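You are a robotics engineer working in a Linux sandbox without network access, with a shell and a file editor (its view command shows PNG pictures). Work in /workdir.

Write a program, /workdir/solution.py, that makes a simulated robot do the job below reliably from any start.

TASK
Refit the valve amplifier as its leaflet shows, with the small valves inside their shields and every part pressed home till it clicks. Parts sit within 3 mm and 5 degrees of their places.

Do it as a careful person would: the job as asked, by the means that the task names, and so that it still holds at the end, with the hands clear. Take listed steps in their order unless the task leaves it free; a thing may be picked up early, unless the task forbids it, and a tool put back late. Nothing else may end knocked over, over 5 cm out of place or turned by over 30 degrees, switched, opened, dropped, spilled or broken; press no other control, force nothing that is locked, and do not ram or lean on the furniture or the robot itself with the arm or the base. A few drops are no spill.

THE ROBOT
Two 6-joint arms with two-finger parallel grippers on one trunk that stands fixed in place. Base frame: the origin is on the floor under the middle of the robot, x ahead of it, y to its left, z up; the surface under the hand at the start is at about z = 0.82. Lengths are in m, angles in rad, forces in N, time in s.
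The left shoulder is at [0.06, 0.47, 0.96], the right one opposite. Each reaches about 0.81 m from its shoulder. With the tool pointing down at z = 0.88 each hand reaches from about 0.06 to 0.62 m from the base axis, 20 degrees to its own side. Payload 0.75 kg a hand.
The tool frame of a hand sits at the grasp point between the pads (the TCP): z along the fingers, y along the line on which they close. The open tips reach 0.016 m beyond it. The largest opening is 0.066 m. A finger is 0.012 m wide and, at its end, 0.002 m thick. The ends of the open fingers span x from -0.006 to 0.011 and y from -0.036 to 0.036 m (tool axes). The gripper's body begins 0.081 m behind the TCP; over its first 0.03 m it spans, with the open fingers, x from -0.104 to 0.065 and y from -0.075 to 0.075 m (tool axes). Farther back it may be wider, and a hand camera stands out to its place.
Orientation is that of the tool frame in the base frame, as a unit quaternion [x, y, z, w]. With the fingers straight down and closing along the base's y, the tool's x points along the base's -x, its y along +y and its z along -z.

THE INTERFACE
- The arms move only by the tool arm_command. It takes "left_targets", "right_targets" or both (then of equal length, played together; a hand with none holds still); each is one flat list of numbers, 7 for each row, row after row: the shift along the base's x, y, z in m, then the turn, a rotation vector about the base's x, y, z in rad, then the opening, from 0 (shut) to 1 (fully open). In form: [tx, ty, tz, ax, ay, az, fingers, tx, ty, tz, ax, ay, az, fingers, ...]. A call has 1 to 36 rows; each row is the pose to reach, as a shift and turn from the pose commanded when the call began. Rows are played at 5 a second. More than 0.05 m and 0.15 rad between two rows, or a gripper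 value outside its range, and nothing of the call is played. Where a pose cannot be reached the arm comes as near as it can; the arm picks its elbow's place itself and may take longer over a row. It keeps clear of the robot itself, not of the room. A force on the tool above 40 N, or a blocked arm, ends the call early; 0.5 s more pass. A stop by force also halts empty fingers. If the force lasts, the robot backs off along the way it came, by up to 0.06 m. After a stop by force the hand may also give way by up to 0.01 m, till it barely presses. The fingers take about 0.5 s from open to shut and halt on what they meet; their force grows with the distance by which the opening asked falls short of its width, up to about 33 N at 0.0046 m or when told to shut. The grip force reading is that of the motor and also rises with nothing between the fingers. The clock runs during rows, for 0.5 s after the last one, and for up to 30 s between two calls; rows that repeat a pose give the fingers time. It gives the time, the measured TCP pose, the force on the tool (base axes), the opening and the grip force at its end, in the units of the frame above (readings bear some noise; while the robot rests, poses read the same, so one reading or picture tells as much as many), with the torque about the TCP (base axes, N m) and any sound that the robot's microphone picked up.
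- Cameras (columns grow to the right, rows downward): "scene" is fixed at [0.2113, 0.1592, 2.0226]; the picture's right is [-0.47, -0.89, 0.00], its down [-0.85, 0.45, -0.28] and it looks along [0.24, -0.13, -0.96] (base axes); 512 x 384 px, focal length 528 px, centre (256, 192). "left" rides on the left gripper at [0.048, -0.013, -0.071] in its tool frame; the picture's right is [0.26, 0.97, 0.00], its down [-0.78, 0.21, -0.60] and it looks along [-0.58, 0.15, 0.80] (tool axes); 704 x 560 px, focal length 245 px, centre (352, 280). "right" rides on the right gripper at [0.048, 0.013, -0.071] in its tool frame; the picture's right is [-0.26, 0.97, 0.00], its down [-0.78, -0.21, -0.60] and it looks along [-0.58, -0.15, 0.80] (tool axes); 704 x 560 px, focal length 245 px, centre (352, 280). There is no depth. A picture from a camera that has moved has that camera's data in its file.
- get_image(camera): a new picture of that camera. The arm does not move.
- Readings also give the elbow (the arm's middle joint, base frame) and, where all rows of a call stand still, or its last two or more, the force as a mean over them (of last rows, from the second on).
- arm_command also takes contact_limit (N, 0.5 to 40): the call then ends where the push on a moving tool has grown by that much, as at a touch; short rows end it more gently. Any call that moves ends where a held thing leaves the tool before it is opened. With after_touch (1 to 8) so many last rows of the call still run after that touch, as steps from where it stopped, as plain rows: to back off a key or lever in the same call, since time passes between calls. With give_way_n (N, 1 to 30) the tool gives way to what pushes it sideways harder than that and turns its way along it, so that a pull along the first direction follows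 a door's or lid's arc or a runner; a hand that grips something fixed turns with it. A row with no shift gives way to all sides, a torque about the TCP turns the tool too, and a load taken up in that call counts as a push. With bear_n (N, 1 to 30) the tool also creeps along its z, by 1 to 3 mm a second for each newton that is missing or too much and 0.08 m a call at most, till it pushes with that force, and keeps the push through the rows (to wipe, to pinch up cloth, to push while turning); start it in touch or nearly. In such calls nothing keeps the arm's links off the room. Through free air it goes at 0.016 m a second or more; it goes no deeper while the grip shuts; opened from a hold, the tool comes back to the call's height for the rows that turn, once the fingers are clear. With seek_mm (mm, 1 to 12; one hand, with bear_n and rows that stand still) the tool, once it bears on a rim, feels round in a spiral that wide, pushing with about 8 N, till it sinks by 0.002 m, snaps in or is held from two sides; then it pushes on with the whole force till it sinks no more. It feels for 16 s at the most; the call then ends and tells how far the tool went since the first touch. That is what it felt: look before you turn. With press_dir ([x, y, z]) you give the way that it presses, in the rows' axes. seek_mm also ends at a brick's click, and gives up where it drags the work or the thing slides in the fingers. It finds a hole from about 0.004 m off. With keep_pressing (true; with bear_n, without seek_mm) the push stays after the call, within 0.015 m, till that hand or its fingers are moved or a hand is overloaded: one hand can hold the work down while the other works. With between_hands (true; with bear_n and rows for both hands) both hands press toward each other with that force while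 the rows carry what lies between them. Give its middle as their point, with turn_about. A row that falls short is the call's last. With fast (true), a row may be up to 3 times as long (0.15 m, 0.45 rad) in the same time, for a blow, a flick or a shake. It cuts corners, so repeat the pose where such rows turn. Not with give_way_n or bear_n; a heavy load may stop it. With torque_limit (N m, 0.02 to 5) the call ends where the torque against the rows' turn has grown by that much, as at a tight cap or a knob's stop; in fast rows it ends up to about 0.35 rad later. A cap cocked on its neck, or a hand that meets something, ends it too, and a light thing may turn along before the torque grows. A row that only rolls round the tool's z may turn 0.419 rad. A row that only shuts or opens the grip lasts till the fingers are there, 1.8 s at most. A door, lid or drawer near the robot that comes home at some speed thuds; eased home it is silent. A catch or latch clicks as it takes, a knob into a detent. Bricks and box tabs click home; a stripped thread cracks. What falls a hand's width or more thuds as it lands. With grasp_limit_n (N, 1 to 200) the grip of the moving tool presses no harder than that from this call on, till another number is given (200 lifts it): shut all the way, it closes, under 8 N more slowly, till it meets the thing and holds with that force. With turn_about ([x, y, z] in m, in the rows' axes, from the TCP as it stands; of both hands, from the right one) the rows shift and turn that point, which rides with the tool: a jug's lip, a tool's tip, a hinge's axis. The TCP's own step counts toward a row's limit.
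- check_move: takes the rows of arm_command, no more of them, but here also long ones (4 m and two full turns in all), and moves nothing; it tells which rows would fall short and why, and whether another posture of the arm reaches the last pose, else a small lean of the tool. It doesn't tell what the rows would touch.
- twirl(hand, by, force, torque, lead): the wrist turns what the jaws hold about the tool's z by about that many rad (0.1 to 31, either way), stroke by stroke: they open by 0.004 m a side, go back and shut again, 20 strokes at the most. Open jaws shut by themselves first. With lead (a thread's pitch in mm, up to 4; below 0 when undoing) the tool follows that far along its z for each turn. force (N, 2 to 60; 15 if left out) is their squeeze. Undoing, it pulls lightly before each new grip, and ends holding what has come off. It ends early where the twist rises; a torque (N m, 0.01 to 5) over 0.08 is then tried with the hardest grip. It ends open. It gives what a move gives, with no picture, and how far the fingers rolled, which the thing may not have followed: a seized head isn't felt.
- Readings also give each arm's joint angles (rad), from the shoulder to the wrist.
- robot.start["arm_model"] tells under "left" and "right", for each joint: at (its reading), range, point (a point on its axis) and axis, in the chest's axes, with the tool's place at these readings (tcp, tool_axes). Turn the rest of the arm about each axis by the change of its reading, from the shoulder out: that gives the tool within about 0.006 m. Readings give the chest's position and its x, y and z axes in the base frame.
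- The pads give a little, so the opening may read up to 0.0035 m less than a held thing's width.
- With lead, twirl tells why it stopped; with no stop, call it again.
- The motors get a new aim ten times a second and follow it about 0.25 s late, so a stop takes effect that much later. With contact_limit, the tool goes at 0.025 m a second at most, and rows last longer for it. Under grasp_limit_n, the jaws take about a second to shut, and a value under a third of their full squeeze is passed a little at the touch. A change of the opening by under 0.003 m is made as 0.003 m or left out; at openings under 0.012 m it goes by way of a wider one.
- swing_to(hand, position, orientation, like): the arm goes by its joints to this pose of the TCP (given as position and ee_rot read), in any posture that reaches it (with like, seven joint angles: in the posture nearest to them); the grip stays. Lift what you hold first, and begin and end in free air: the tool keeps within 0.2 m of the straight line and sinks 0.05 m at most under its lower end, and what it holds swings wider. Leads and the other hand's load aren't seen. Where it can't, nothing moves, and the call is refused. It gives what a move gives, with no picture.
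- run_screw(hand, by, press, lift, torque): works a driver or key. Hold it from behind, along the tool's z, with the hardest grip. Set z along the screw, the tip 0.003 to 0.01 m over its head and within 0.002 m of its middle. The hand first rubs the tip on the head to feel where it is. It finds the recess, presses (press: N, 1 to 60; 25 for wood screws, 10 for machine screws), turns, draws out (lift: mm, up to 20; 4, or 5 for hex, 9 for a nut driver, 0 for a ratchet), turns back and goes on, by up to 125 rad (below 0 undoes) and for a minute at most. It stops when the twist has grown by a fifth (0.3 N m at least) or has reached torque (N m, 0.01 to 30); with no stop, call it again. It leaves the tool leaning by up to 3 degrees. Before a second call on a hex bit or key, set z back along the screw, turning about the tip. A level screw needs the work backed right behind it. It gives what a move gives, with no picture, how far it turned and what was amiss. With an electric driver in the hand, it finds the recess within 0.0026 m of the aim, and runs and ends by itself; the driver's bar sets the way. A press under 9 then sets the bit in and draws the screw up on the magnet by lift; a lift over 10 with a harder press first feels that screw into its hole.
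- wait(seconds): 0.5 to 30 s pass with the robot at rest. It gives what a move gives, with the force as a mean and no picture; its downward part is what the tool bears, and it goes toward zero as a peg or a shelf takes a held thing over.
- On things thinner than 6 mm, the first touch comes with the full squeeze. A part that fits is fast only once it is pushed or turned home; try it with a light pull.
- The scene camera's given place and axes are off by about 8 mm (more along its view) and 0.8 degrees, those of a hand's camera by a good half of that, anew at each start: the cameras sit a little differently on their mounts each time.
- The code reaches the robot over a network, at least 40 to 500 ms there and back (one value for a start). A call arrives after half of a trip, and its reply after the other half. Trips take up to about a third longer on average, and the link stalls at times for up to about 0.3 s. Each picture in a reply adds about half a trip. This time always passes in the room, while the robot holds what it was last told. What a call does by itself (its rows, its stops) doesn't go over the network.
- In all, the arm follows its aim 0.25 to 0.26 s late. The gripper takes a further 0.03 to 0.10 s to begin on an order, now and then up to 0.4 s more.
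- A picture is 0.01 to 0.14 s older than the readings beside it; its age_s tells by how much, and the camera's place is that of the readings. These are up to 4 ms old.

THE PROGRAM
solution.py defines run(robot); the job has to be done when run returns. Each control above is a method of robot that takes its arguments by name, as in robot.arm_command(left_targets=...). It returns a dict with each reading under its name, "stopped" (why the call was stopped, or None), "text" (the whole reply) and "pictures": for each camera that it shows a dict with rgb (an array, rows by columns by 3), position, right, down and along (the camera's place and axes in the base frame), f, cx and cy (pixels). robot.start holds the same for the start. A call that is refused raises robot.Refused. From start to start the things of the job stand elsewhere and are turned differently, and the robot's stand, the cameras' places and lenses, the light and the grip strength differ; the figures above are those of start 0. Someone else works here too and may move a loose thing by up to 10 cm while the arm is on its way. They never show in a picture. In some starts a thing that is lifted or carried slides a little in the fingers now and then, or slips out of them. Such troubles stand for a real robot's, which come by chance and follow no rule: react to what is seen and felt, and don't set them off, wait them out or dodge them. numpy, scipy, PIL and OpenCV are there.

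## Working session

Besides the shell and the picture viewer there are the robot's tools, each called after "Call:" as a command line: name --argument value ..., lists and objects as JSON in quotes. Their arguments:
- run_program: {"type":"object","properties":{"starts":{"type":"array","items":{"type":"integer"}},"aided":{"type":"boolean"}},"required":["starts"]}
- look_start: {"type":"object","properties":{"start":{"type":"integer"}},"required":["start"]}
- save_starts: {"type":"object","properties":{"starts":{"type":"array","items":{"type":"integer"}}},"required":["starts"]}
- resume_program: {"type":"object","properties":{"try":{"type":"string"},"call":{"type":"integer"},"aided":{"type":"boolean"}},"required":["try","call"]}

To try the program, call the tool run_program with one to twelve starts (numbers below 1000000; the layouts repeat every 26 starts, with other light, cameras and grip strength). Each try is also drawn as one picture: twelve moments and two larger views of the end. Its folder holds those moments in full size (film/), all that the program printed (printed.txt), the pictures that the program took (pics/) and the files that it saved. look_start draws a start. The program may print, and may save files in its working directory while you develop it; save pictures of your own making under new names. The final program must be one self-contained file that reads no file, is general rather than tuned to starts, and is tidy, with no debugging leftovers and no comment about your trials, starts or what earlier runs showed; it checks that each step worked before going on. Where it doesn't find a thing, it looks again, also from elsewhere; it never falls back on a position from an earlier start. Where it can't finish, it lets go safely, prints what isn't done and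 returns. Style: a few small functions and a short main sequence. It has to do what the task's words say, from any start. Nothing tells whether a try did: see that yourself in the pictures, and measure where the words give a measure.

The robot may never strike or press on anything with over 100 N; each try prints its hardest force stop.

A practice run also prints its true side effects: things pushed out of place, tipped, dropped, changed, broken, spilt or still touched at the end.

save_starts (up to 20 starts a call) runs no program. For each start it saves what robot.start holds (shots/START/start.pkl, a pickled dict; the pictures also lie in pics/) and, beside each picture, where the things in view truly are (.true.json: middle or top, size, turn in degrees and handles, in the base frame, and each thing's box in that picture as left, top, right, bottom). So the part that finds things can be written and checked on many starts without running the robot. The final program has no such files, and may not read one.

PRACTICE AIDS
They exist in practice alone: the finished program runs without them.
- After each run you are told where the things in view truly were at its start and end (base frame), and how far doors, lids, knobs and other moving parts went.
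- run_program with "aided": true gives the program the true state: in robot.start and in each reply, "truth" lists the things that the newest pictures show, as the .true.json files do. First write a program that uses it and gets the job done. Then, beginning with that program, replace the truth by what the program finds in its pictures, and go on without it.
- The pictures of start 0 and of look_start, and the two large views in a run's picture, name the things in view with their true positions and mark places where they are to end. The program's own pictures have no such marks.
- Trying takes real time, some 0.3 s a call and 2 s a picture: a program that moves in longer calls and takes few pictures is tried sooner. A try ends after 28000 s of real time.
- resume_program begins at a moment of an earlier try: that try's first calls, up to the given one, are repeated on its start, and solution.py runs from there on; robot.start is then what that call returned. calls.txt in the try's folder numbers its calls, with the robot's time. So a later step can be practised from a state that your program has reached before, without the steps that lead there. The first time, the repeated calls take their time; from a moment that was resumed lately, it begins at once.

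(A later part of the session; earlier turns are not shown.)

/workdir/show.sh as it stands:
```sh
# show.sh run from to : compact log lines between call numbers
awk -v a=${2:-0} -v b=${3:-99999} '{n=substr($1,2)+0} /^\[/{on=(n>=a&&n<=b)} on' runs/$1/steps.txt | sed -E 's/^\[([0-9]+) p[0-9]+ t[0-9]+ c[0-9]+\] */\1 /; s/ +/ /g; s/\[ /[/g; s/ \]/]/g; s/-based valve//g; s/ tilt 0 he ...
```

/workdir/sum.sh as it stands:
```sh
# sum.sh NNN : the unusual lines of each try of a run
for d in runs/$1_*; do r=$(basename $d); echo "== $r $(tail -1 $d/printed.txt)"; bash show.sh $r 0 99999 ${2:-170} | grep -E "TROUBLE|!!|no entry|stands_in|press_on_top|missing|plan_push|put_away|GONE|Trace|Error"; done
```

```bash
cd /workdir && cat src/i_act.py
```

```text
# ---------------------------------------------------------------- looking over the bench

# Blocks that cover anything that may stand beside the chassis, for when the parts' places are not known.
UNKNOWN = [(-330, 140, 140, 480, 112), (-330, 140, -480, -140, 85), (-330, -80, -140, 140, 85)]
PLAIN, FAINT = 0.19, 0.11  # likeness of a part that is plainly there, and of one that may be


class Crew:
    """The two arms and what they know of the bench."""

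    def __init__(self, robot):
        self.arms = [Arm(robot, "left"), Arm(robot, "right")]
        self.arms[0].partner, self.arms[1].partner = self.arms[::-1]
        self.bench = Bench(find_chassis(robot, self.arms))

    def relief(self, arm, **options):
        """What this arm has to keep clear of, the other arm included."""
        return self.bench.relief(skins=[arm_skin(arm.partner)], **options)

    def park(self, arm, **options):
        if abs(arm.joints - arm.rest).max() > 0.1:
            travel(arm, self.relief(arm, **options), arm.rest)

    def views_of(self, arm, points, count, distances, taken=(), unseen=(), extra=(), **options):
        """Pictures of some points from an arm; unseen parts do not count as hiding them."""
        relief, sight = self.relief(arm, extra=extra), self.bench.relief(without=unseen)
        views = tour(arm, relief, choose_views(arm, relief, sight, points, count, distances, taken, **options))
        for view in views:
            view.study(self.bench)
        return views


def survey(crew, points, count, taken=()):
    """Pictures of these points, each arm taking those on its side."""
    views = []
    for arm in crew.arms:
        own = points[(points[:, 1] - crew.bench.room[1] / 2) * arm.side < 0.03]
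        if len(own):
            crew.park(arm.partner, extra=UNKNOWN)
            views += crew.views_of(arm, own, count, (0.16, 0.28), taken, crew.bench.parts, UNKNOWN)
    return views


def bench_points(bench, xs, ys):
    """Points just over the table, the boards and the deck, from a grid in mm round the chassis."""
    points = on_chassis(bench.room, MM * np.array(combinations(xs, ys, [0])).T)
    points[:, 2] = np.maximum(bench.relief(without=bench.parts).height(points) + 0.005, BOARD)
    return points[points[:, 2] < DECK + 0.01]


def take_stock(crew):
    """Finds the boards and all loose parts anew; looks wider and closer while any is missing."""
    bench = crew.bench
    beside = np.r_[np.arange(-455, -150, 50), np.arange(155, 460, 50)]
    views = survey(crew, bench_points(bench, np.arange(-170, 131, 50), beside), 8)
    bench.parts, bench.boards = [], {}
    for arm in crew.arms:
        bench.boards[arm.name] = find_board(views, bench, BOARD_HOLES[arm.name], bench.room[:2] + [-0.03, -0.3 * arm.side])
    for view in views:
        view.study(bench)
    places = bench.room[:2] + np.array(combinations(np.arange(-0.31, 0.14, 0.005), np.arange(-0.6, 0.6, 0.005))).T
    for least, highest in ((PLAIN, BOARD), (0.17, DECK), (0.14, DECK), (FAINT, DECK)):
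        missing = [kind for step, (kind, _) in enumerate(LEAFLET) if step not in bench.done]
        for part in bench.parts:
            missing.remove(part.kind)
        guesses = find_parts(views, bench, missing, places[bench.relief().height(places) < highest + MM], least)
        if not guesses or least == FAINT:
            return
        views += survey(crew, np.array([guess.middle for guess, _ in guesses.values()]), 3, views)
        views += survey(crew, bench_points(bench, np.arange(-280, 131, 40), np.arange(-560, 561, 40)), 4, views)
        for miss in bench.misses[-3:] * (least < 0.17):
            places = places[norm(places - miss[:2]) > 0.04]


def look_again(crew, arm, part, radius):
    """Sights a part from close by, within a radius of where it should be. Gives it and the views."""
    bench, views = crew.bench, []
    others = [other for other in bench.all_parts() if other is not part]
    ring = part.middle + max(radius - 0.01, part.kind.radius) * level(np.arange(6)) + 0.005 * UP
    points = np.vstack([part.foot, part.foot + part.kind.length * part.axis, ring])
    crew.park(arm.partner)
    for least in (0.16, 0.13):
        views += [view.without(others) for view in
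                  crew.views_of(arm, points, 3, (0.11 + radius / 2, 0.21 + radius / 2), views, [part])]
        found, score = search(views, part.kind, bench.relief(without=[part]), places_round(part.middle, radius), [part.pose])
        if score > least:
            break
    else:
        bench.misses.append(part.middle)
        raise Trouble("the " + part.kind.name + " is not where it was")
    for extra_looks in range(3):
        found, margin = right_way_round(views, found)
        bench.parts[bench.parts.index(part)] = part = found
        if margin > 0.25 or extra_looks == 2:
            return part, views
        outward = np.array([-part.axis, part.axis])
        ends = part.middle + outward * (part.kind.length / 2 + 0.002)
        views += [view.without(others) for view in
                  crew.views_of(arm, ends, 2, (0.11, 0.2), views, [part], facing=unit(outward + 0.2 * UP))]


# ---------------------------------------------------------------- picking up and pushing

def holds_it(arm):
    return -6 * MM < arm.width - width_across(arm.held) < 2.5 * MM


def check_hold(arm):
    if not holds_it(arm):
        name, arm.held = arm.held.kind.name, None
        raise Trouble("the " + name + " is not in the " + arm.name + " hand")


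def last_look(crew, arm, part, views):
    """The part's pose as the hand sees it just before it takes it."""
    view = look(arm)
    view.study(crew.bench)
    view = view.without([other for other in crew.bench.all_parts() if other is not part])
    spreads = [0.002, 0.002, 0] + [0.06 * (abs(part.axis[2]) < 0.5)] * 2 + [0]
    pose, _ = fit([view] * 3 + views, part.kind, part.pose[None], spreads)
    colour, edge, area, length = evidence(view, part.kind, pose[None, :3], unit(pose[None, 3:]))[:, 0]
    if length > 60 and colour < 0 and edge < 0.04 * length:
        raise Trouble("the " + part.kind.name + " has moved")
    return part_at(part.kind, pose)


def pick(crew, arm, part, held, views):
    bench = crew.bench
    crew.park(arm.partner)
    holds = Holds(arm, bench.relief(without=[part]), [held], part, lift_from(part))
    arm.grip(holds.opening[0])
    travel(arm, crew.relief(arm), holds.q[0], short=0.03)
    seen = last_look(crew, arm, part, views)
    q = pose_near(arm, held, seen, holds.q[0])
    if not np.isfinite(q[0]) or norm(seen.middle - part.middle) > 0.005:
        raise Trouble("the " + part.kind.name + " is off its place")
    arm.move(arm.between(arm.joints, q), 0.006)
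    arm.settle(q, 1.2 * MM)
    arm.grip(0)
    arm.held = seen.within(*arm.pose)
    arm.held = part_at(part.kind, np.r_[arm.held.middle * [1, 0, 1], held.axis])
    if not holds_it(arm):
        arm.held = None
        arm.grip(holds.opening[0])
        bench.misses.append(part.middle)
        raise Trouble("the fingers missed the " + part.kind.name)
    bench.parts.remove(part)
    arm.move(straight(arm, q, lift_from(part) * UP), 0.008)
    check_hold(arm)


def push(crew, arm, part, q, shift):
    """Shoves a part into the open with the shut fingers. Gives it where it should now be."""
    crew.park(arm.partner)
    arm.grip(0)
    travel(arm, crew.relief(arm), q)
    arm.settle(q, 1.5 * MM)
    moved = Part(part.kind, part.foot + shift - 3 * MM * unit(shift), part.axis)
    crew.bench.parts[crew.bench.parts.index(part)] = moved
    way = straight(arm, q, shift)
    arm.move(way[np.isfinite(way[:, 0])], 0.004)
    crew.park(arm)
    arm.grip(MAX_OPENING)
    return moved


# ---------------------------------------------------------------- setting down and pressing home

# Where to try a part beside its seat: along the fingers' heading, and across it.
OFFSETS = 2.2 * MM * np.array([(0, 0, 0), (0, 0, 0), (-1, 0, 0), (1, 0, 0), (0, 1, 0), (0, -1, 0), (-2, 0, 0), (2, 0, 0)])


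def two_views(crew, arm, target):
    """The hand's own picture of what it holds, and one from the other hand."""
    place, axes = arm.pose
    held, views = arm.held.carried(place, axes), [look(arm)]
    views[0].study(crew.bench)
    rim = held.foot + (held.kind.radius * level(np.arange(4) * np.pi / 2)) @ frame_along(held.axis).T
    points = np.vstack([rim, held.foot, held.middle, target.foot + min(target.kind.travel + 0.006, 0.02) * UP])
    hand = [placed(points, place, axes) for points in fingers(arm.width + MM)]
    hand += [placed(MM * box_skin(*box) * [1, arm.side, 1], place, axes) for box in HAND_BOXES]
    others = crew.views_of(arm.partner, points, 1, (0.15, 0.3), views, screen=np.vstack(hand))
    crew.park(arm.partner)
    return views + [view.without([], hand) for view in others]


def sight_chassis(bench, views, spread, least):
    """Tells whether the views show the chassis within a spread of where it was, and notes it if it has moved."""
    pose, score = track_chassis(views, bench, spread)
    if score > least and norm(ring_tops(pose) - ring_tops(bench.chassis)).max() > 3 * MM:
        bench.chassis = pose
    return score > least


def sight_held(crew, arm, target, at_chassis, jostled):
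    """Finds how the held part sits in the hand, as seen against the chassis where it is over that.
    Tells whether the pictures were good for it."""
    bench, views = crew.bench, two_views(crew, arm, target)
    if at_chassis:
        behind = [view.without(bench.parts + [arm.held.carried(*arm.pose)]) for view in views]
        if not sight_chassis(bench, behind, 0, 0.07):
            return False
        for view, bare in zip(views, behind):
            view.place = aligned(bare, bench, target.foot).place
    arm.held, _ = fit_held([view.without(bench.all_parts()) for view in views], arm.held, *arm.pose, jostled)
    return True


def hover(crew, arm, target_of, at_chassis, jostled):
    """Holds the part over its target, and sights both until they agree. Gives the joint angles for the target."""
    for _ in range(4):
        target = target_of()
        holds = Holds(arm, crew.bench.relief(), [arm.held], target, lift_from(target))
        if not np.isfinite(holds.cost[0]):
            raise Trouble("the " + target.kind.name + " cannot be put there as it is held")
        crew.park(arm.partner)
        travel(arm, crew.relief(arm), straight(arm, holds.q[0], lift_from(target) * UP)[-1])
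        arm.grip(0)
        check_hold(arm)
        if not sight_held(crew, arm, target, at_chassis, jostled):
            continue
        q = pose_near(arm, arm.held, target_of(), holds.q[0])
        if arm.held.carried(*arm.pose).axis @ target.axis > 0.99 and norm(arm.forward(q)[0] - arm.forward(holds.q[0])[0]) < 0.008:
            return q, holds.opening[0]
    raise Trouble("the " + target.kind.name + " cannot be lined up with its place")


def go_to(arm, q, shift, step=0.006, tolerance=None):
    """Goes straight to the pose of q, shifted."""
    place, axes = arm.forward(q)
    goal = arm.inverse(place + shift, axes)
    if not np.isfinite(goal[0]):
        raise Trouble("the " + arm.name + " hand cannot reach")
    arm.move(arm.between(arm.joints, goal), step)
    if tolerance:
        arm.settle(goal, tolerance, arm.held.foot, np.array([1, 1, 0.4]))
    return goal


def let_go(crew, arm, opening):
    arm.held = None
    arm.grip(opening)
    crew.park(arm)


def set_down(crew, arm, target, jostled=False):
    q, opening = hover(crew, arm, lambda: target, False, jostled)
    go_to(arm, q, 0.004 * UP, tolerance=1.5 * MM)
    go_to(arm, q, -0.0015 * UP, 0.003)
    crew.bench.parts.append(target)
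    let_go(crew, arm, opening)
    return target


def put_away(crew, arm):
    """Lays what is held on the free table; just as it is held, where it cannot be laid flat."""
    relief = crew.bench.relief()
    poses = stopovers(crew.bench, relief, arm.held.kind)
    pose = min(poses, key=lambda pose: Holds(arm, relief, [arm.held], pose, 0.012).cost[0])
    try:
        set_down(crew, arm, pose, True)
    except Trouble:
        if arm.held:
            axes = tool_axes(heading(pose.middle - arm.shoulder), 0.3)
            lowest = np.min(np.vstack([*fingers(arm.width), arm.held.skin(2 * MM)]) @ axes[2])
            travel(arm, crew.relief(arm), arm.inverse(np.r_[pose.middle[:2], TABLE + 0.003 - lowest], axes))
            let_go(crew, arm, arm.width + 0.01)


def bear_down(arm, q, point, forces, deepest):
    """Presses a point of the tool straight down from the pose of q, harder and harder until something clicks.
    Gives how far it had sunk at first and after each force."""
    (place, axes), sunk = arm.forward(q), []
    for force in (*forces, None):
        sunk.append((place + axes @ point - placed(point[None], *arm.pose)[0])[2])
        q = arm.inverse(place - max(sunk[-1], 0) * UP, axes)
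        if force is None or "snap" in arm.heard or sunk[-1] > deepest or not np.isfinite(q[0]):
            break
        aim = q + arm.sag(q) + arm.strain(q, place + axes @ point, -force * UP) + arm.friction(q) * [0, 0.8, 0, 0, 0, 0]
        if not arm.play(arm.paced(np.array([arm.aim, aim]), 0.006)):
            break
    return sunk


def ease_off(arm):
    aim = arm.joints + arm.sag(arm.joints)
    arm.play(arm.paced(np.array([arm.aim, aim]), 0.02) + [aim])


def try_entry(arm, q, aside):
    """Lowers the held part at an offset from its seat and presses. Tells whether it went in."""
    kind = arm.held.kind
    rim = min(kind.travel, 0.011)
    for height in np.linspace(kind.travel + 0.003, rim + 0.002, 1 if kind.travel == rim else 4):
        above = go_to(arm, q, aside + height * UP, tolerance=0.8 * MM if height > kind.travel else None)
        if (arm.pose[0] - arm.forward(above)[0])[2] > 0.005:
            return False
    above = go_to(arm, q, aside + rim * UP, 0.004)
    sunk = bear_down(arm, above, arm.held.foot, (3, 6, 10, 14)[:3 if rim > 0.01 else 4], rim + 0.015)
    entered = sunk[-1] > 0.6 * rim or sunk[-1] - sunk[:3][-1] > 1.3 * MM
    if entered:
        drift = (arm.held.carried(*arm.pose).foot - arm.held.carried(*arm.forward(above)).foot) * [1, 1, 0]
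        above = straight(arm, above, drift.clip(-0.003, 0.003))[-1]
        bear_down(arm, above, arm.held.foot, (15, 19, 23, 27, 31), rim + 0.015)
    ease_off(arm)
    return entered or "snap" in arm.heard


def press_on_top(crew, step):
    """Presses a part that stands in its socket home with the fingertips."""
    seat, relief = crew.bench.seat(step), crew.bench.relief()
    tip = Part(seat.kind, seat.foot + (seat.kind.length + 0.014) * UP, UP)
    helds = [Part(seat.kind, PAD_MIDDLE + 0.016 * UP, rot_y(angle) @ -UP) for angle in np.arange(-0.9, 0.91, 0.15)]
    places, axes = (values.reshape(-1, *values.shape[2:]) for values in tool_poses(helds, tip, SPINS))
    rated = [hand_cost(arm, relief, places, axes, [(np.full(len(places), 0.005), 0)], -0.016 * UP) for arm in crew.arms]
    side, choice = np.unravel_index(np.argmin([cost + 3 * axes[:, 2, 2] for _, _, cost in rated]), (2, len(places)))
    arm, q = crew.arms[side], rated[side][0][choice]
    crew.park(arm.partner)
    arm.grip(0.005)
    travel(arm, crew.relief(arm), q)
    arm.settle(q, 1.2 * MM)
    arm.heard = ""
    bear_down(arm, go_to(arm, q, -0.006 * UP), PAD_MIDDLE + 0.016 * UP, (3, 6, 10, 14, 18, 22, 26, 30, 33), 0.012)
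    ease_off(arm)
    go_to(arm, q, 0.005 * UP)
    crew.park(arm)
    return "snap" in arm.heard


def stands_in_seat(crew, arm, step):
    """Whether the held part is seen to be well into its place."""
    seat = crew.bench.seat(step)
    views = [view.without(crew.bench.parts) for view in two_views(crew, arm, seat)]
    poses = seat.pose + np.outer([0, 0.004, 0.008, 0.012], np.r_[UP, 0, 0, 0])
    pose, score = fit(views, seat.kind, poses, [0.0015, 0.0015, 0.003, 0.03, 0.03, 0])
    gap = part_at(seat.kind, pose).foot - seat.foot
    return score > 0.08 and norm(gap[:2]) < 0.004 and gap[2] < min(seat.kind.travel - 0.003, 0.008)


def seat_part(crew, arm, step):
    """Puts the held part into its place, feeling round for it if need be, and presses it home."""
    bench, kind = crew.bench, arm.held.kind
    for attempt, offset in enumerate(OFFSETS):
        q, opening = hover(crew, arm, lambda: bench.seat(step), True, attempt > 0)
        aside, arm.heard = rot_z(heading(arm.forward(q)[1][:, 1]) - np.pi / 2) @ offset, ""
        if try_entry(arm, q, aside) and ("snap" in arm.heard or stands_in_seat(crew, arm, step)):
            bench.done.append(step)
            bench.silent.discard(step)
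            let_go(crew, arm, opening)
            if not ("snap" in arm.heard or press_on_top(crew, step) or press_on_top(crew, step)):
                bench.silent.add(step)
                raise Trouble("the " + kind.name + " did not click")
            return
        go_to(arm, q, aside + (kind.travel + 0.004) * UP)
    raise Trouble("the " + kind.name + " does not go in")


def inspect(crew):
    """Looks over the chassis, and strikes off the steps whose parts are not in their places."""
    bench = crew.bench
    points = np.array([on_chassis(bench.chassis, middle) + kind.length / 2 * UP for kind, middle in bench.landmarks()])
    views = survey(crew, points, 3)
    if not (sight_chassis(bench, views, 0, 0.15) or sight_chassis(bench, views, 0.12, 0.09)):
        raise Trouble("the chassis is not to be seen")
    for _ in range(2):
        gone = [step for step in bench.uncovered() if not is_seated(views, bench, step)]
        bench.done = [step for step in bench.done if step not in gone]
        if not gone:
            break
    if any(arm.popped for arm in crew.arms):
        for arm in crew.arms:
            arm.popped = False
        for step in bench.uncovered():
            press_on_top(crew, step)


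# ---------------------------------------------------------------- the job

def fit_part(crew, step):
    """Brings a part to the place of this step: pushed free and set down on the way as often as it takes."""
    bench, arms, kind = crew.bench, crew.arms, LEAFLET[step][0]
    parts = [part for part in bench.parts if part.kind is kind]
    if not parts:
        raise Trouble("no " + kind.name + " was found")
    part, radius = min(parts, key=lambda part: grip_cost(arms, bench.relief(without=[part]), part)), 0.02
    for _ in range(6):
        part, views = look_again(crew, arms[int(part.middle[1] < 0)], part, radius)
        awkward = grip_cost(arms, bench.relief(without=[part]), part)
        cost, arm, q, shift = plan_push(arms, bench, part) if awkward > 4 else (np.inf, None, None, None)
        if cost + 1 < awkward:
            part, radius = push(crew, arm, part, q, shift), 0.06
            continue
        goal = bench.seat(step)
        cost, arm, held, target = plan_move(arms, bench, part, goal)
        if not np.isfinite(cost):
            raise Trouble("the " + kind.name + " cannot be gripped where it is")
        pick(crew, arm, part, held, views)
        if target is goal:
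            return seat_part(crew, arm, step)
        part, radius = set_down(crew, arm, target), 0.02
    raise Trouble("the " + kind.name + " does not come nearer its place")


def empty_hands(crew):
    """Lays down whatever is held, and parks both arms."""
    for arm in sorted(crew.arms, key=lambda arm: (arm.held is not None, -arm.pose[0][2])):
        if arm.held and holds_it(arm):
            put_away(crew, arm)
        arm.held = None
        crew.park(arm)
        arm.sync()
        arm.grip(MAX_OPENING)


def steps_left(bench):
    return [step for step in range(len(LEAFLET)) if step not in bench.done]


def work(crew):
    """Does the steps that are left, from a fresh look at everything."""
    empty_hands(crew)
    if crew.bench.boards:
        inspect(crew)
    while steps_left(crew.bench):
        take_stock(crew)
        for step in steps_left(crew.bench):
            fit_part(crew, step)
            if any(arm.popped for arm in crew.arms):
                raise Trouble("a part came off")
        inspect(crew)


def attempt(times, action, *arguments):
    """Tries an action till it goes through, so many times at most. Gives its result, or None."""
    for _ in range(times):
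        try:
            return action(*arguments)
        except Exception as trouble:
            print(type(trouble).__name__ + ":", trouble)


def run(robot):
    crew = attempt(2, Crew, robot)
    if crew is None:
        return print("Nothing is done.")
    attempt(12, work, crew)
    attempt(3, empty_hands, crew)
    for step, (kind, _) in enumerate(LEAFLET):
        if step not in crew.bench.done:
            print("Not done: the", kind.name, "is not in its place.")
        elif step in crew.bench.silent:
            print("Not sure: the", kind.name, "is in its place but gave no click.")
```

Call:
run_program --starts '[28,29,30,33,34,35]' --aided true

```text
start 28: the program ran to its end; ended at 1487 s after 633 calls; force stops 0; side effects: none; picture: runs/020_start28/film.png
truly, at the start (base frame, m): red-based valve middle [0.569, 0.441, 0.878], turned -94.0 degrees; blue capacitor middle [0.564, 0.369, 0.861], turned -94.0 degrees; black-based valve middle [0.559, 0.297, 0.872], turned -94.0 degrees; black-based valve middle [0.501, 0.301, 0.872], turned -94.0 degrees; small valve middle [0.473, 0.483, 0.83], turned -111.0 degrees; small valve middle [0.506, 0.373, 0.858], turned -94.0 degrees; valve shield middle [0.643, -0.085, 0.852], turned 145.0 degrees; valve shield middle [0.616, -0.18, 0.852], turned -132.0 degrees; red pilot jewel middle [0.636, -0.257, 0.846], turned -90.0 degrees; cream knob middle [0.562, -0.226, 0.847], turned 63.0 degrees; brown knob middle [0.621, -0.221, 0.847], turned -8.0 degrees; brown knob middle [0.588, -0.279, 0.847], turned -64.0 degrees; padded envelope middle [0.35, -0.71, 0.827], turned -88.0 degrees; thank-you card middle [0.58, -0.61, 0.82], turned -90.0 degrees; amplifier chassis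 middle [0.58, 0.095, 0.864], turned -90.0 degrees; valve board middle [0.535, 0.371, 0.829], turned -94.0 degrees
truly, at the end (base frame, m): red-based valve middle [0.628, 0.119, 0.914], turned -34.0 degrees; blue capacitor middle [0.627, 0.053, 0.897], turned 6.0 degrees; black-based valve middle [0.573, 0.072, 0.907], turned -123.0 degrees; black-based valve middle [0.572, 0.003, 0.907], turned 6.0 degrees; small valve middle [0.572, 0.143, 0.893], turned 169.0 degrees; valve shield middle [0.572, 0.203, 0.895], turned -15.0 degrees; valve shield middle [0.572, 0.143, 0.895], turned 157.0 degrees; red pilot jewel middle [0.522, 0.203, 0.882], turned -66.0 degrees; cream knob middle [0.523, 0.143, 0.874], turned 124.0 degrees; brown knob middle [0.522, 0.003, 0.874], turned 21.0 degrees; brown knob middle [0.522, 0.073, 0.874], turned -13.0 degrees; padded envelope middle [0.35, -0.71, 0.827], turned -88.0 degrees; postal scale tare button middle [0.525, 0.58, 0.849], slid to -0.0 (shut 0.0, open 0.003); valve board middle [0.535, 0.371, 0.829], turned -94.0 degrees; thank-you card middle [0.58, -0.61, 0.82], turned -90.0 degrees; postal scale power switch middle [0.525, 0.745, 0.851], turned to -10.0 degrees (shut -10.0, open 10.0)
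truly, parts that move: postal scale tare button slides from 0 (shut) to 3 (open) mm: -0 at the start, -0 to -0 on the way, -0 at the end; postal scale power switch turns from -10 (shut) to 10 (open) degrees: -10 at the start, -10 to -10 on the way, -10 at the end; barcode scanner power switch turns from -10 (shut) to 10 (open) degrees: -10 at the start, -10 to -10 on the way, -10 at the end; impulse sealer arm turns from -48 (shut) to 0 (open) degrees: -48 at the start, -48 to -48 on the way, -48 at the end; impulse sealer timer dial turns from 0 (shut) to 120 (open) degrees: 0 at the start, 0 to 0 on the way, 0 at the end; tape gun tape roll turns from 0 (shut) to 360 (open) degrees: 0 at the start, 0 to 0 on the way, 0 at the end
calls 633 pics 148 cpu 193 real 3250 MB 401

start 29: the program ran to its end; ended at 1543 s after 738 calls; force stops 0; side effects: none; picture: runs/020_start29/film.png
truly, at the start (base frame, m): red-based valve middle [0.559, 0.248, 0.878], turned -89.0 degrees; blue capacitor middle [0.56, 0.176, 0.861], turned -89.0 degrees; black-based valve middle [0.562, 0.104, 0.872], turned -89.0 degrees; black-based valve middle [0.504, 0.103, 0.872], turned -89.0 degrees; small valve middle [0.501, 0.247, 0.858], turned -89.0 degrees; small valve middle [0.502, 0.175, 0.858], turned -89.0 degrees; valve shield middle [0.624, -0.311, 0.87], turned -102.0 degrees; valve shield middle [0.609, -0.382, 0.87], turned -102.0 degrees; red pilot jewel middle [0.52, -0.486, 0.829], turned 28.0 degrees; cream knob middle [0.592, -0.43, 0.847], turned -12.0 degrees; brown knob middle [0.552, -0.369, 0.847], turned -102.0 degrees; brown knob middle [0.552, -0.292, 0.847], turned 69.0 degrees; postal scale power switch middle [0.525, 0.545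, 0.851], turned to -10.0 degrees (shut -10.0, open 10.0); amplifier chassis middle [0.58, -0.105, 0.864], turned -90.0 degrees; postal scale tare button middle [0.525, 0.38, 0.849], slid to -0.0 (shut 0.0, open 0.003); knob board middle [0.58, -0.375, 0.829], turned -102.0 degrees
truly, at the end (base frame, m): red-based valve middle [0.63, -0.077, 0.915], turned 72.0 degrees; blue capacitor middle [0.627, -0.148, 0.897], turned 81.0 degrees; black-based valve middle [0.572, -0.197, 0.907], turned -49.0 degrees; black-based valve middle [0.572, -0.127, 0.907], turned -138.0 degrees; small valve middle [0.572, 0.003, 0.893], turned -149.0 degrees; valve shield middle [0.572, -0.057, 0.895], turned -117.0 degrees; valve shield middle [0.572, 0.003, 0.895], turned -47.0 degrees; red pilot jewel middle [0.522, 0.003, 0.882], turned 76.0 degrees; cream knob middle [0.523, -0.057, 0.874], turned -22.0 degrees; brown knob middle [0.522, -0.127, 0.874], turned -103.0 degrees; brown knob middle [0.522, -0.197, 0.874], turned 40.0 degrees; postal scale power switch middle [0.525, 0.545, 0.851], turned to -10.0 degrees (shut -10.0, open 10.0); postal scale tare button middle [0.525, 0.38, 0.849], slid to -0.0 (shut 0.0, open 0.003); knob board middle [0.581, -0.375, 0.829], turned -102.0 degrees; postal scale middle [0.65, 0.46, 0.843], turned -90.0 degrees
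truly, parts that move: postal scale power switch turns from -10 (shut) to 10 (open) degrees: -10 at the start, -10 to -10 on the way, -10 at the end; postal scale tare button slides from 0 (shut) to 3 (open) mm: -0 at the start, -0 to -0 on the way, -0 at the end; barcode scanner power switch turns from -10 (shut) to 10 (open) degrees: -10 at the start, -10 to -10 on the way, -10 at the end; impulse sealer arm turns from -48 (shut) to 0 (open) degrees: -48 at the start, -48 to -48 on the way, -48 at the end; impulse sealer timer dial turns from 0 (shut) to 120 (open) degrees: 0 at the start, 0 to 0 on the way, 0 at the end
Trouble: the red-based valve did not click
Not sure: the red-based valve is in its place but gave no click.
calls 738 pics 165 cpu 220 real 3387 MB 423

start 30: the program ran to its end; ended at 1267 s after 571 calls; force stops 0; side effects: none; picture: runs/020_start30/film.png
truly, at the start (base frame, m): red-based valve middle [0.573, 0.349, 0.878], turned -93.0 degrees; blue capacitor middle [0.569, 0.278, 0.861], turned -93.0 degrees; black-based valve middle [0.565, 0.206, 0.872], turned -93.0 degrees; black-based valve middle [0.507, 0.209, 0.872], turned -93.0 degrees; small valve middle [0.515, 0.353, 0.858], turned -93.0 degrees; small valve middle [0.511, 0.281, 0.858], turned -93.0 degrees; valve shield middle [0.62, -0.207, 0.87], turned -94.0 degrees; valve shield middle [0.608, -0.291, 0.852], turned -148.0 degrees; red pilot jewel middle [0.61, -0.351, 0.846], turned -94.0 degrees; cream knob middle [0.54, -0.225, 0.847], turned -156.0 degrees; brown knob middle [0.557, -0.275, 0.847], turned -94.0 degrees; brown knob middle [0.55, -0.424, 0.832], turned -159.0 degrees; padded envelope middle [0.35, -0.81, 0.827],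 turned -88.0 degrees; thank-you card middle [0.58, -0.71, 0.82], turned -90.0 degrees; valve board middle [0.54, 0.279, 0.829], turned -93.0 degrees; thank-you card middle [0.665, -0.73, 0.82], turned -85.0 degrees
truly, at the end (base frame, m): red-based valve middle [0.627, 0.02, 0.914], turned -43.0 degrees; blue capacitor middle [0.627, -0.047, 0.897], turned -1.0 degrees; black-based valve middle [0.572, -0.027, 0.907], turned -23.0 degrees; black-based valve middle [0.573, -0.097, 0.907], turned -143.0 degrees; valve shield middle [0.572, 0.103, 0.895], turned -51.0 degrees; valve shield middle [0.572, 0.043, 0.895], turned 159.0 degrees; red pilot jewel middle [0.522, 0.103, 0.882], turned 127.0 degrees; cream knob middle [0.523, 0.043, 0.874], turned 143.0 degrees; brown knob middle [0.522, -0.027, 0.874], turned -64.0 degrees; brown knob middle [0.522, -0.097, 0.874], turned -99.0 degrees; postal scale tare button middle [0.525, 0.48, 0.849], slid to -0.0 (shut 0.0, open 0.003); postal scale power switch middle [0.524, 0.645, 0.851], turned to -10.0 degrees (shut -10.0, open 10.0); padded envelope middle [0.35, -0.81, 0.827], turned -88.0 degrees; valve board middle [0.54, 0.279, 0.829], turned -93.0 degrees; thank-you card middle [0.58, -0.71, 0.82], turned -90.0 degrees; postal scale middle [0.65, 0.56, 0.843], turned -90.0 degrees
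truly, parts that move: postal scale tare button slides from 0 (shut) to 3 (open) mm: -0 at the start, -0 to -0 on the way, -0 at the end; postal scale power switch turns from -10 (shut) to 10 (open) degrees: -10 at the start, -10 to -10 on the way, -10 at the end; barcode scanner power switch turns from -10 (shut) to 10 (open) degrees: -10 at the start, -10 to -10 on the way, -10 at the end; impulse sealer timer dial turns from 0 (shut) to 120 (open) degrees: 0 at the start, 0 to 0 on the way, 0 at the end; impulse sealer arm turns from -48 (shut) to 0 (open) degrees: -48 at the start, -48 to -48 on the way, -48 at the end
calls 571 pics 133 cpu 178 real 2768 MB 402

start 33: the program ran to its end; ended at 1426 s after 637 calls; force stops 0; side effects: none; picture: runs/020_start33/film.png
truly, at the start (base frame, m): red-based valve middle [0.57, 0.342, 0.878], turned -83.0 degrees; blue capacitor middle [0.579, 0.27, 0.861], turned -83.0 degrees; black-based valve middle [0.587, 0.199, 0.872], turned -83.0 degrees; black-based valve middle [0.529, 0.192, 0.872], turned -83.0 degrees; small valve middle [0.513, 0.335, 0.858], turned -83.0 degrees; small valve middle [0.521, 0.264, 0.858], turned -83.0 degrees; valve shield middle [0.65, -0.2, 0.852], turned -138.0 degrees; valve shield middle [0.652, -0.259, 0.852], turned 19.0 degrees; red pilot jewel middle [0.636, -0.357, 0.846], turned -90.0 degrees; cream knob middle [0.572, -0.188, 0.847], turned 64.0 degrees; brown knob middle [0.554, -0.259, 0.847], turned -33.0 degrees; brown knob middle [0.571, -0.318, 0.847], turned -58.0 degrees; padded envelope middle [0.35, -0.81, 0.827], turned -88.0 degrees; postal scale power switch middle [0.524, 0.645, 0.851], turned to -10.0 degrees (shut -10.0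, open 10.0); thank-you card middle [0.58, -0.71, 0.82], turned -90.0 degrees; postal scale tare button middle [0.525, 0.48, 0.849], slid to -0.0 (shut 0.0, open 0.003)
truly, at the end (base frame, m): red-based valve middle [0.628, 0.019, 0.914], turned -33.0 degrees; blue capacitor middle [0.627, -0.047, 0.897], turned 75.0 degrees; black-based valve middle [0.572, -0.097, 0.907], turned -4.0 degrees; black-based valve middle [0.573, -0.028, 0.908], turned -174.0 degrees; small valve middle [0.572, 0.103, 0.893], turned -84.0 degrees; valve shield middle [0.572, 0.043, 0.895], turned 174.0 degrees; valve shield middle [0.572, 0.103, 0.895], turned -158.0 degrees; red pilot jewel middle [0.522, 0.103, 0.882], turned -43.0 degrees; cream knob middle [0.523, 0.043, 0.874], turned 34.0 degrees; brown knob middle [0.522, -0.027, 0.874], turned -14.0 degrees; brown knob middle [0.522, -0.097, 0.874], turned -28.0 degrees; postal scale tare button middle [0.525, 0.48, 0.849], slid to -0.0 (shut 0.0, open 0.003); postal scale power switch middle [0.524, 0.645, 0.851], turned to -10.0 degrees (shut -10.0, open 10.0); padded envelope middle [0.35, -0.81, 0.827], turned -88.0 degrees; valve board middle [0.55, 0.267, 0.829], turned -83.0 degrees; postal scale middle [0.65, 0.56, 0.843], turned -90.0 degrees
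truly, parts that move: postal scale power switch turns from -10 (shut) to 10 (open) degrees: -10 at the start, -10 to -10 on the way, -10 at the end; postal scale tare button slides from 0 (shut) to 3 (open) mm: -0 at the start, -0 to -0 on the way, -0 at the end; barcode scanner power switch turns from -10 (shut) to 10 (open) degrees: -10 at the start, -10 to -10 on the way, -10 at the end; impulse sealer timer dial turns from 0 (shut) to 120 (open) degrees: 0 at the start, 0 to 0 on the way, 0 at the end; impulse sealer arm turns from -48 (shut) to 0 (open) degrees: -48 at the start, -48 to -48 on the way, -48 at the end
calls 637 pics 143 cpu 187 real 3124 MB 402

start 34: the program ran to its end; ended at 1540 s after 605 calls; force stops 0; side effects: none; picture: runs/020_start34/film.png
truly, at the start (base frame, m): red-based valve middle [0.578, 0.334, 0.878], turned -88.0 degrees; blue capacitor middle [0.58, 0.262, 0.861], turned -88.0 degrees; black-based valve middle [0.582, 0.19, 0.872], turned -88.0 degrees; black-based valve middle [0.524, 0.188, 0.872], turned -88.0 degrees; small valve middle [0.52, 0.332, 0.858], turned -88.0 degrees; small valve middle [0.522, 0.26, 0.858], turned -88.0 degrees; valve shield middle [0.593, -0.213, 0.852], turned 90.0 degrees; valve shield middle [0.616, -0.265, 0.87], turned -88.0 degrees; red pilot jewel middle [0.619, -0.337, 0.846], turned -88.0 degrees; cream knob middle [0.542, -0.19, 0.847], turned 70.0 degrees; brown knob middle [0.558, -0.267, 0.847], turned -88.0 degrees; brown knob middle [0.561, -0.339, 0.847], turned -88.0 degrees; padded envelope middle [0.35, -0.81, 0.827], turned -88.0 degrees; postal scale power switch middle [0.524, 0.645, 0.851], turned to -10.0 degrees (shut -10.0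, open 10.0); thank-you card middle [0.58, -0.71, 0.82], turned -90.0 degrees; postal scale tare button middle [0.525, 0.48, 0.849], slid to -0.0 (shut 0.0, open 0.003)
truly, at the end (base frame, m): red-based valve middle [0.627, 0.02, 0.914], turned -38.0 degrees; blue capacitor middle [0.627, -0.047, 0.897], turned 18.0 degrees; black-based valve middle [0.572, -0.097, 0.907], turned -8.0 degrees; black-based valve middle [0.572, -0.027, 0.907], turned -48.0 degrees; small valve middle [0.572, 0.103, 0.893], turned -87.0 degrees; valve shield middle [0.572, 0.043, 0.895], turned -174.0 degrees; valve shield middle [0.572, 0.103, 0.895], turned -67.0 degrees; red pilot jewel middle [0.522, 0.103, 0.882], turned -152.0 degrees; cream knob middle [0.523, 0.043, 0.874], turned 40.0 degrees; brown knob middle [0.522, -0.097, 0.874], turned -47.0 degrees; brown knob middle [0.522, -0.027, 0.874], turned -97.0 degrees; postal scale tare button middle [0.525, 0.48, 0.849], slid to -0.0 (shut 0.0, open 0.003); postal scale power switch middle [0.524, 0.645, 0.851], turned to -10.0 degrees (shut -10.0, open 10.0); padded envelope middle [0.35, -0.81, 0.827], turned -88.0 degrees; valve board middle [0.55, 0.261, 0.829], turned -88.0 degrees; postal scale middle [0.65, 0.56, 0.843], turned -90.0 degrees
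truly, parts that move: postal scale power switch turns from -10 (shut) to 10 (open) degrees: -10 at the start, -10 to -10 on the way, -10 at the end; postal scale tare button slides from 0 (shut) to 3 (open) mm: -0 at the start, -0 to -0 on the way, -0 at the end; barcode scanner power switch turns from -10 (shut) to 10 (open) degrees: -10 at the start, -10 to -10 on the way, -10 at the end; impulse sealer timer dial turns from 0 (shut) to 120 (open) degrees: 0 at the start, 0 to 0 on the way, 0 at the end; impulse sealer arm turns from -48 (shut) to 0 (open) degrees: -48 at the start, -48 to -48 on the way, -48 at the end
calls 605 pics 143 cpu 195 real 3279 MB 402

start 35: the program ran to its end; ended at 1342 s after 555 calls; force stops 0; side effects: none; picture: runs/020_start35/film.png
truly, at the start (base frame, m): red-based valve middle [0.562, 0.304, 0.878], turned -84.0 degrees; blue capacitor middle [0.569, 0.232, 0.861], turned -84.0 degrees; black-based valve middle [0.576, 0.16, 0.872], turned -84.0 degrees; black-based valve middle [0.519, 0.155, 0.872], turned -84.0 degrees; small valve middle [0.504, 0.298, 0.858], turned -84.0 degrees; small valve middle [0.511, 0.226, 0.858], turned -84.0 degrees; valve shield middle [0.62, -0.283, 0.852], turned -115.0 degrees; valve shield middle [0.631, -0.339, 0.87], turned -93.0 degrees; red pilot jewel middle [0.627, -0.411, 0.846], turned -93.0 degrees; cream knob middle [0.558, -0.233, 0.847], turned -60.0 degrees; brown knob middle [0.552, -0.368, 0.847], turned 55.0 degrees; brown knob middle [0.564, -0.426, 0.847], turned 119.0 degrees; postal scale power switch middle [0.525, 0.595, 0.851], turned to -10.0 degrees (shut -10.0, open 10.0); amplifier chassis middle [0.58, -0.055, 0.864],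 turned -90.0 degrees; postal scale tare button middle [0.525, 0.43, 0.849], slid to -0.0 (shut 0.0, open 0.003); knob board middle [0.602, -0.338, 0.829], turned -93.0 degrees
truly, at the end (base frame, m): red-based valve middle [0.627, -0.031, 0.914], turned -144.0 degrees; blue capacitor middle [0.627, -0.097, 0.897], turned 84.0 degrees; black-based valve middle [0.572, -0.146, 0.907], turned 127.0 degrees; black-based valve middle [0.572, -0.077, 0.907], turned -154.0 degrees; small valve middle [0.572, 0.053, 0.893], turned -74.0 degrees; valve shield middle [0.572, -0.007, 0.895], turned -138.0 degrees; valve shield middle [0.572, 0.053, 0.895], turned -53.0 degrees; red pilot jewel middle [0.522, 0.053, 0.882], turned -83.0 degrees; cream knob middle [0.523, -0.007, 0.874], turned -80.0 degrees; brown knob middle [0.522, -0.077, 0.874], turned 43.0 degrees; brown knob middle [0.522, -0.147, 0.874], turned 139.0 degrees; knob board middle [0.602, -0.338, 0.829], turned -93.0 degrees; postal scale middle [0.65, 0.51, 0.843], turned -90.0 degrees; padded envelope middle [0.35, -0.86, 0.827], turned -88.0 degrees
truly, parts that move: postal scale power switch turns from -10 (shut) to 10 (open) degrees: -10 at the start, -10 to -10 on the way, -10 at the end; postal scale tare button slides from 0 (shut) to 3 (open) mm: -0 at the start, -0 to -0 on the way, -0 at the end; barcode scanner power switch turns from -10 (shut) to 10 (open) degrees: -10 at the start, -10 to -10 on the way, -10 at the end; impulse sealer arm turns from -48 (shut) to 0 (open) degrees: -48 at the start, -48 to -48 on the way, -48 at the end; impulse sealer timer dial turns from 0 (shut) to 120 (open) degrees: 0 at the start, 0 to 0 on the way, 0 at the end
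calls 555 pics 129 cpu 152 real 2914 MB 402
```

```bash
cd /workdir && bash sum.sh 020; bash show.sh 020_start29 0 260 220
```

```text
== 020_start28 calls 633 pics 148 cpu 193 real 3250 MB 401
253 plan_push 1.3 ('left', array([10.74, 25.86, 0.]))
== 020_start29 calls 738 pics 165 cpu 220 real 3387 MB 423
134 no entry [0. 0. 0.]
151 no entry [0. 0. 0.]
166 no entry [-1.1 -1.91 0.]
195 stands_in_seat True
213 press_on_top False
222 press_on_top False
222 TROUBLE fit_part the red did not click
332 no entry [0. 0. 0.]
559 plan_push 1.7 ('right', array([-28. , 0.16, 0.]))
574 plan_push 1.4 ('right', array([-25.84, 10.78, 0.]))
669 no entry [0. 0. 0.]
== 020_start30 calls 571 pics 133 cpu 178 real 2768 MB 402
== 020_start33 calls 637 pics 143 cpu 187 real 3124 MB 402
534 no entry [0. 0. 0.]
== 020_start34 calls 605 pics 143 cpu 195 real 3279 MB 402
== 020_start35 calls 555 pics 129 cpu 152 real 2914 MB 402
490 no entry [0. 0. 0.]
39 calibrate (array([0.58, -0.1 , 0.]), np.True_)
39 chassis [0.58 -0.1 0.]
43 take_stock
76 boards {'left': array([-49.7, 280.3, 1.]), 'right': array([-0.7, -270.2, -12.])}
76 cap [-21. 280.6 41.5]; red [-22.7 352.5 58.5]; black [-76.6 207.7 52.]; black [-18.9 209. 52.]; brown knob [-28.3 -263.6 27.]; shield [28.4 -276.5 50.3]; brown knob [-28. -187.4 27.]; shield [44. -206.4 50.3]; cream k
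76 STEP 1 red
83 look red [-22.2 352.7 58.5] 0.24 3 way inf err [-0.8 -0.3 0.5] tt 0
83 plan 8.8 left hf [-34.8 0. 51.4] ang 40.0 to red [-190. -66.3 19.] tilt 90 head 135
89 picked w 36.1 hf [-35. -0. 52.1] ang 40.0 settle 0x [0. 0.3 0.9] 0.3d last [-0.3 -1.5 0.]
96 held [0.6 -0.5 1.2] turn 0.1 s 0.21 tilt 90.1 err [-0.4 0.7 -1.3] tt 91 
100 set down
106 look red [-191.9 -62.6 19.] tilt 90 head 135 0.30 3 way 1.17 err [-1. 1.7 1.] tt 98
106 plan 4.2 right hf [46.9 0. 44.3] ang -50.0 to red [45.3 25.4 93.5]
114 picked w 36.1 hf [47.3 -0. 43.7] ang -50.0 settle 1x [-0.2 -0.3 -0.8] 0.3d last [-1.2 -0.1 0.]
121 held [-1. 0.4 -1.] [-0.6 -0.2 -0.1] [-0.9 0.6 -1.1] turn 0.3 s 0.11 tilt 0.3 err [-2.6 1.2 -1.1] tt 8 ch [1.4 -0.2 -0.3] 0.14 
133 bear 14 sunk [1.4 1.7 2.1 2.3 2.2] [-3.7, -3.0, 15.4] settle 6x [1.5 0.3 1.8] 0.3d
134 no entry [0. 0. 0.]
141 held [-1.7 0.1 -0.9] [-0.6 -0.4 -0.1] [-1.1 -0.2 -0.2] turn 0.9 s 0.13 tilt 1.1 err [-3. -0.2 -0.4] tt 8 ch [1.3 0.6 -0.1] 0.12 
150 bear 14 sunk [0.6 1.8 2.1 2.2 2.3] [-0.7, -1.0, 15.8] settle 3x [-0.4 0.1 1.3] 0.4d
151 no entry [0. 0. 0.]
158 held [-1.6 0.1 -0.9] [-1.5 -0.7 -0.3] [-0.6 -0.4 0.2] turn 0.2 s 0.14 tilt 0.5 err [-3.1 -0.4 -0.8] tt 8 ch [1.8 0.3 0.2] 0.15 
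165 bear 14 sunk [0.5 1.4 1.6 1.6 1.7] [-2.5, -1.6, 15.0] settle 1x [0.2 0.2 0.7] 0.3d
166 no entry [-1.1 -1.91 0.]
173 held [-1.5 -0.1 -1.] [-0.5 1. -1.4] [-0. -0.5 0.1] turn 0.8 s 0.12 tilt 1.1 err [-3.5 -0.6 -0.3] tt 8 ch [1.2 -0.9 -0.1] 0.11 
185 bear 14 sunk [-0.8 2. 3.3 5. 6.] [3.4, 1.9, 15.1] settle 6x [0.3 0.9 1.4] 0.2d
190 bear 31 sunk [6. 6.4 8.7 8.9 8.9 9.] [-12.6, -6.8, 32.4] 
195 stands_in_seat True
210 bear 33 sunk [0.5 7.1 11. 10.9 11. 11.2 11.2 11.2 11.3 11.4] [-8.9, -6.0, 35.4] settle 1x [0. 0.3 0.2] 0.2d
213 press_on_top False
219 bear 33 sunk [-0.1 3.6 13.3] [-6.7, -4.6, 3.1] settle 1x [0.3 0.5 -0.1] 0.5d
222 press_on_top False
222 TROUBLE fit_part the red did not click
239 inspect 1:0.14/0.19 ch [0.6 -0.3 -0.2] 0.18 
239 take_stock
```

```bash
cd /workdir && ls runs/020_start29 | head -30; cat mont.py; cat harness.py; cat rp.py
```

```text
calls.txt
film
film.png
log.pkl
ov_083_look.jpg
ov_096_held.jpg
ov_106_look.jpg
ov_121_held.jpg
ov_141_held.jpg
ov_158_held.jpg
ov_173_held.jpg
ov_280_look.jpg
ov_293_held.jpg
ov_308_look.jpg
ov_324_held.jpg
ov_339_held.jpg
ov_363_look.jpg
ov_376_held.jpg
ov_395_look.jpg
ov_411_held.jpg
ov_429_look.jpg
ov_441_held.jpg
ov_456_look.jpg
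ov_469_held.jpg
ov_488_look.jpg
ov_501_held.jpg
ov_521_look.jpg
ov_534_held.jpg
ov_559_look.jpg
ov_574_look.jpg
import sys,cv2,numpy as np
def mont(ims,cols,out):
    h=max(i.shape[0] for i in ims);w=max(i.shape[1] for i in ims)
    rows=(len(ims)+cols-1)//cols
    M=np.zeros((rows*h,cols*w,3),np.uint8)
    for k,i in enumerate(ims):
        M[k//cols*h:k//cols*h+i.shape[0],k%cols*w:k%cols*w+i.shape[1]]=i
    cv2.imwrite(out,M)
if __name__=='__main__':
    mont([cv2.imread(f) for f in sys.argv[3:]],int(sys.argv[2]),sys.argv[1])
import os
os.environ['OPENBLAS_NUM_THREADS']='1'
import pickle,time,json,glob,numpy as np,cv2
cv2.setNumThreads(1)
np.set_printoptions(precision=2,suppress=True,linewidth=170)
class Logged:
    """wraps the robot and writes each call to log.pkl"""
    def __init__(s,robot): s._r=robot;s.start=robot.start;s.Refused=robot.Refused;s.f=open('log.pkl','wb');s.n=0;s.np=0;s.truth=robot.start.get('truth');s.state=None
    def note(s,kind,**k): pickle.dump(dict(kind=kind,n=s.n,np=s.np,**k),s.f);s.f.flush()
    def __getattr__(s,name):
        def call(**k):
            s.n+=1;r=getattr(s._r,name)(**k);d={a:b for a,b in r.items() if a!='pictures'}
            if 'clock' in r: s.state={a:b for a,b in d.items() if a not in('truth','text')}
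            if r.get('pictures'): s.np+=1;d['pic']={a:b for a,b in r['pictures'][k['camera']].items() if a!='rgb'};d['state']=s.state
            if r.get('truth'): s.truth=r['truth']
            s.note(name,args=k,r=d);return r
        return call
def read(run):
    L=[];f=open(f'/workdir/runs/{run}/log.pkl','rb')
    try:
        while 1:L.append(pickle.load(f))
    except (EOFError,pickle.UnpicklingError): pass
    F=[x for x in sorted(glob.glob(f'/workdir/runs/{run}/pics/*.png'),key=lambda x:int(x.split('/')[-1].split('_')[0])) if '/000_' not in x]
    G=[e for e in L if e['kind']=='get_image']
    if len(F)>len(G) and not F[0].split('/')[-1].startswith('00'): F=F[len(F)-len(G):]
    for e,x in zip(G,F): e['file']=x
    return L
def rgb(e): return np.ascontiguousarray(cv2.imread(e['file'])[:,:,::-1])
def things(start):
    T={}
    for c in ['scene','left','right']:
        for t in json.load(open(f'/workdir/shots/{start%26}/pics/000_{c}.true.json'))['things']:
            if 'size' in t: T[(t['name'],tuple(t['centre']))]=t
    return list(T.values())
def which_start(): return int(os.getcwd().split('start')[-1].split('_')[0])
class Fake: pass
def calib(run,L):
    R=pickle.load(open('/workdir/v/recal.pkl','rb')) if os.path.exists('/workdir/v/recal.pkl') else {}
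    return R.get(run) or [e for e in L if e['kind']=='cal'][-1]
def views(run):
    """calibrated cameras of a run"""
    import core
    L=read(run);cal=calib(run,L);out=[]
    for i,e in enumerate(L):
        if e['kind']!='get_image' or 'file' not in e: continue
        h=e['args']['camera'];P=dict(e['r']['pic'],rgb=rgb(e));cam=core.Camera.of(P);r=Fake();r.start=e['r']['state'];arms={}
        for n in('left','right'):
            a=arms[n]=core.Arm(r,n);a.offsets,a.mount=cal['cal'][n]
        raw=cam
        if h!='scene': a=arms[h];cam=a.true_camera(cam,a.joints-a.offsets,a.offsets,a.mount)
        tag=L[i+1]['tag'] if i+1<len(L) and L[i+1]['kind']=='tag' else None
        out.append(dict(cam=cam,raw=raw,h=h,arms=arms,tag=tag,file=e['file'],n=e['n'],c=cal['c']))
    return out
def to_mine(p,c,cy):
    import core
    return core.on_chassis(c,np.array(p)-[.58,cy,0])
CY={2:.095,3:-.105,9:-.055,12:-.055,13:-.105,14:-.105,17:-.105,19:.045,22:-.105,23:-.055,25:-.105}
def cy(st): return CY.get(st%26,-.005)
def aim_view(cam,p,half,size=300,up=(0,0,1)):
    """virtual camera looking at p, covering +-half metres"""
    import core
    z=core.unit(p-cam.place);x=core.unit(np.cross(z,up));y=np.cross(z,x);g=np.linspace(-half,half,size)
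    return cam.sample(cam.rgb,p+g[None,:,None]*x+g[:,None,None]*y)[:,:,::-1].copy()
def myviews(run):
    import core
    V=views(run);st=int(run.split('start')[1]);import pickle
    for v in V:
        if v['h']=='scene': continue
        a=v['arms'][v['h']];p,A=a.pose;c=v['cam']
        eye=core.Camera(A.T@(c.place-p),A.T@c.axes,c.focal,c.rgb);v['eye']=eye
        v['view']=core.View(c,core.hand_mask(eye,a.width+.001))
    return V
def overlay(cam,things,aim,half,size=360):
    """a picture turned to face a point, with the outlines of things"""
    import core
    z=core.unit(aim-cam.place);x=core.unit(np.cross(z,(0,0,1)));y=np.cross(z,x);d=core.norm(aim-cam.place)
    im=(255*(aim_view(cam,aim,half,size)/255.)**.7).astype(np.uint8);v=core.Camera(cam.place,np.array([x,y,z]).T,d/half*(size-1)/2,im)
    for k,t in enumerate(things):
        pts=core.appearance(t.kind)[0];s=cam.place-t.middle
        w=int(round(np.arccos(np.clip(core.unit(s)@t.axis,-1,1))/np.pi*45));a=core.unit(np.cross(t.axis,s))
        for u in v.pixel(t.foot+pts[w][96:192]@np.array([np.cross(a,t.axis),a,t.axis])):
            if abs(u).max()<2000: cv2.circle(im,(int(u[0]*16),int(u[1]*16)),12,(0,255,0) if k==0 else (255,0,255),-1,cv2.LINE_AA,4)
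    return im
"""the crew as it stood at a call of a dev run"""
from ev import *
def crew_at(run,n,L=None):
    L=L or read(run);s=[e for e in L if e['kind']=='state' and e['n']<=n][-1];r=Fake();r.start=dict([e for e in L if e['kind']=='arm_command' and e['n']<=n][-1]['r'])
    st=pickle.load(open('/workdir/shots/0/start.pkl','rb'));c=Crew.__new__(Crew);c.arms=[Arm(r,k) for k in('left','right')];c.arms[0].partner,c.arms[1].partner=c.arms[::-1];c.bench=bench_of(s)
    r.start=st
    for a in c.arms: a.offsets,a.mount=s['arms'][a.name][:2];a.held=part(s['arms'][a.name][5]);a.opening=s['arms'][a.name][4]
    return c,s
```

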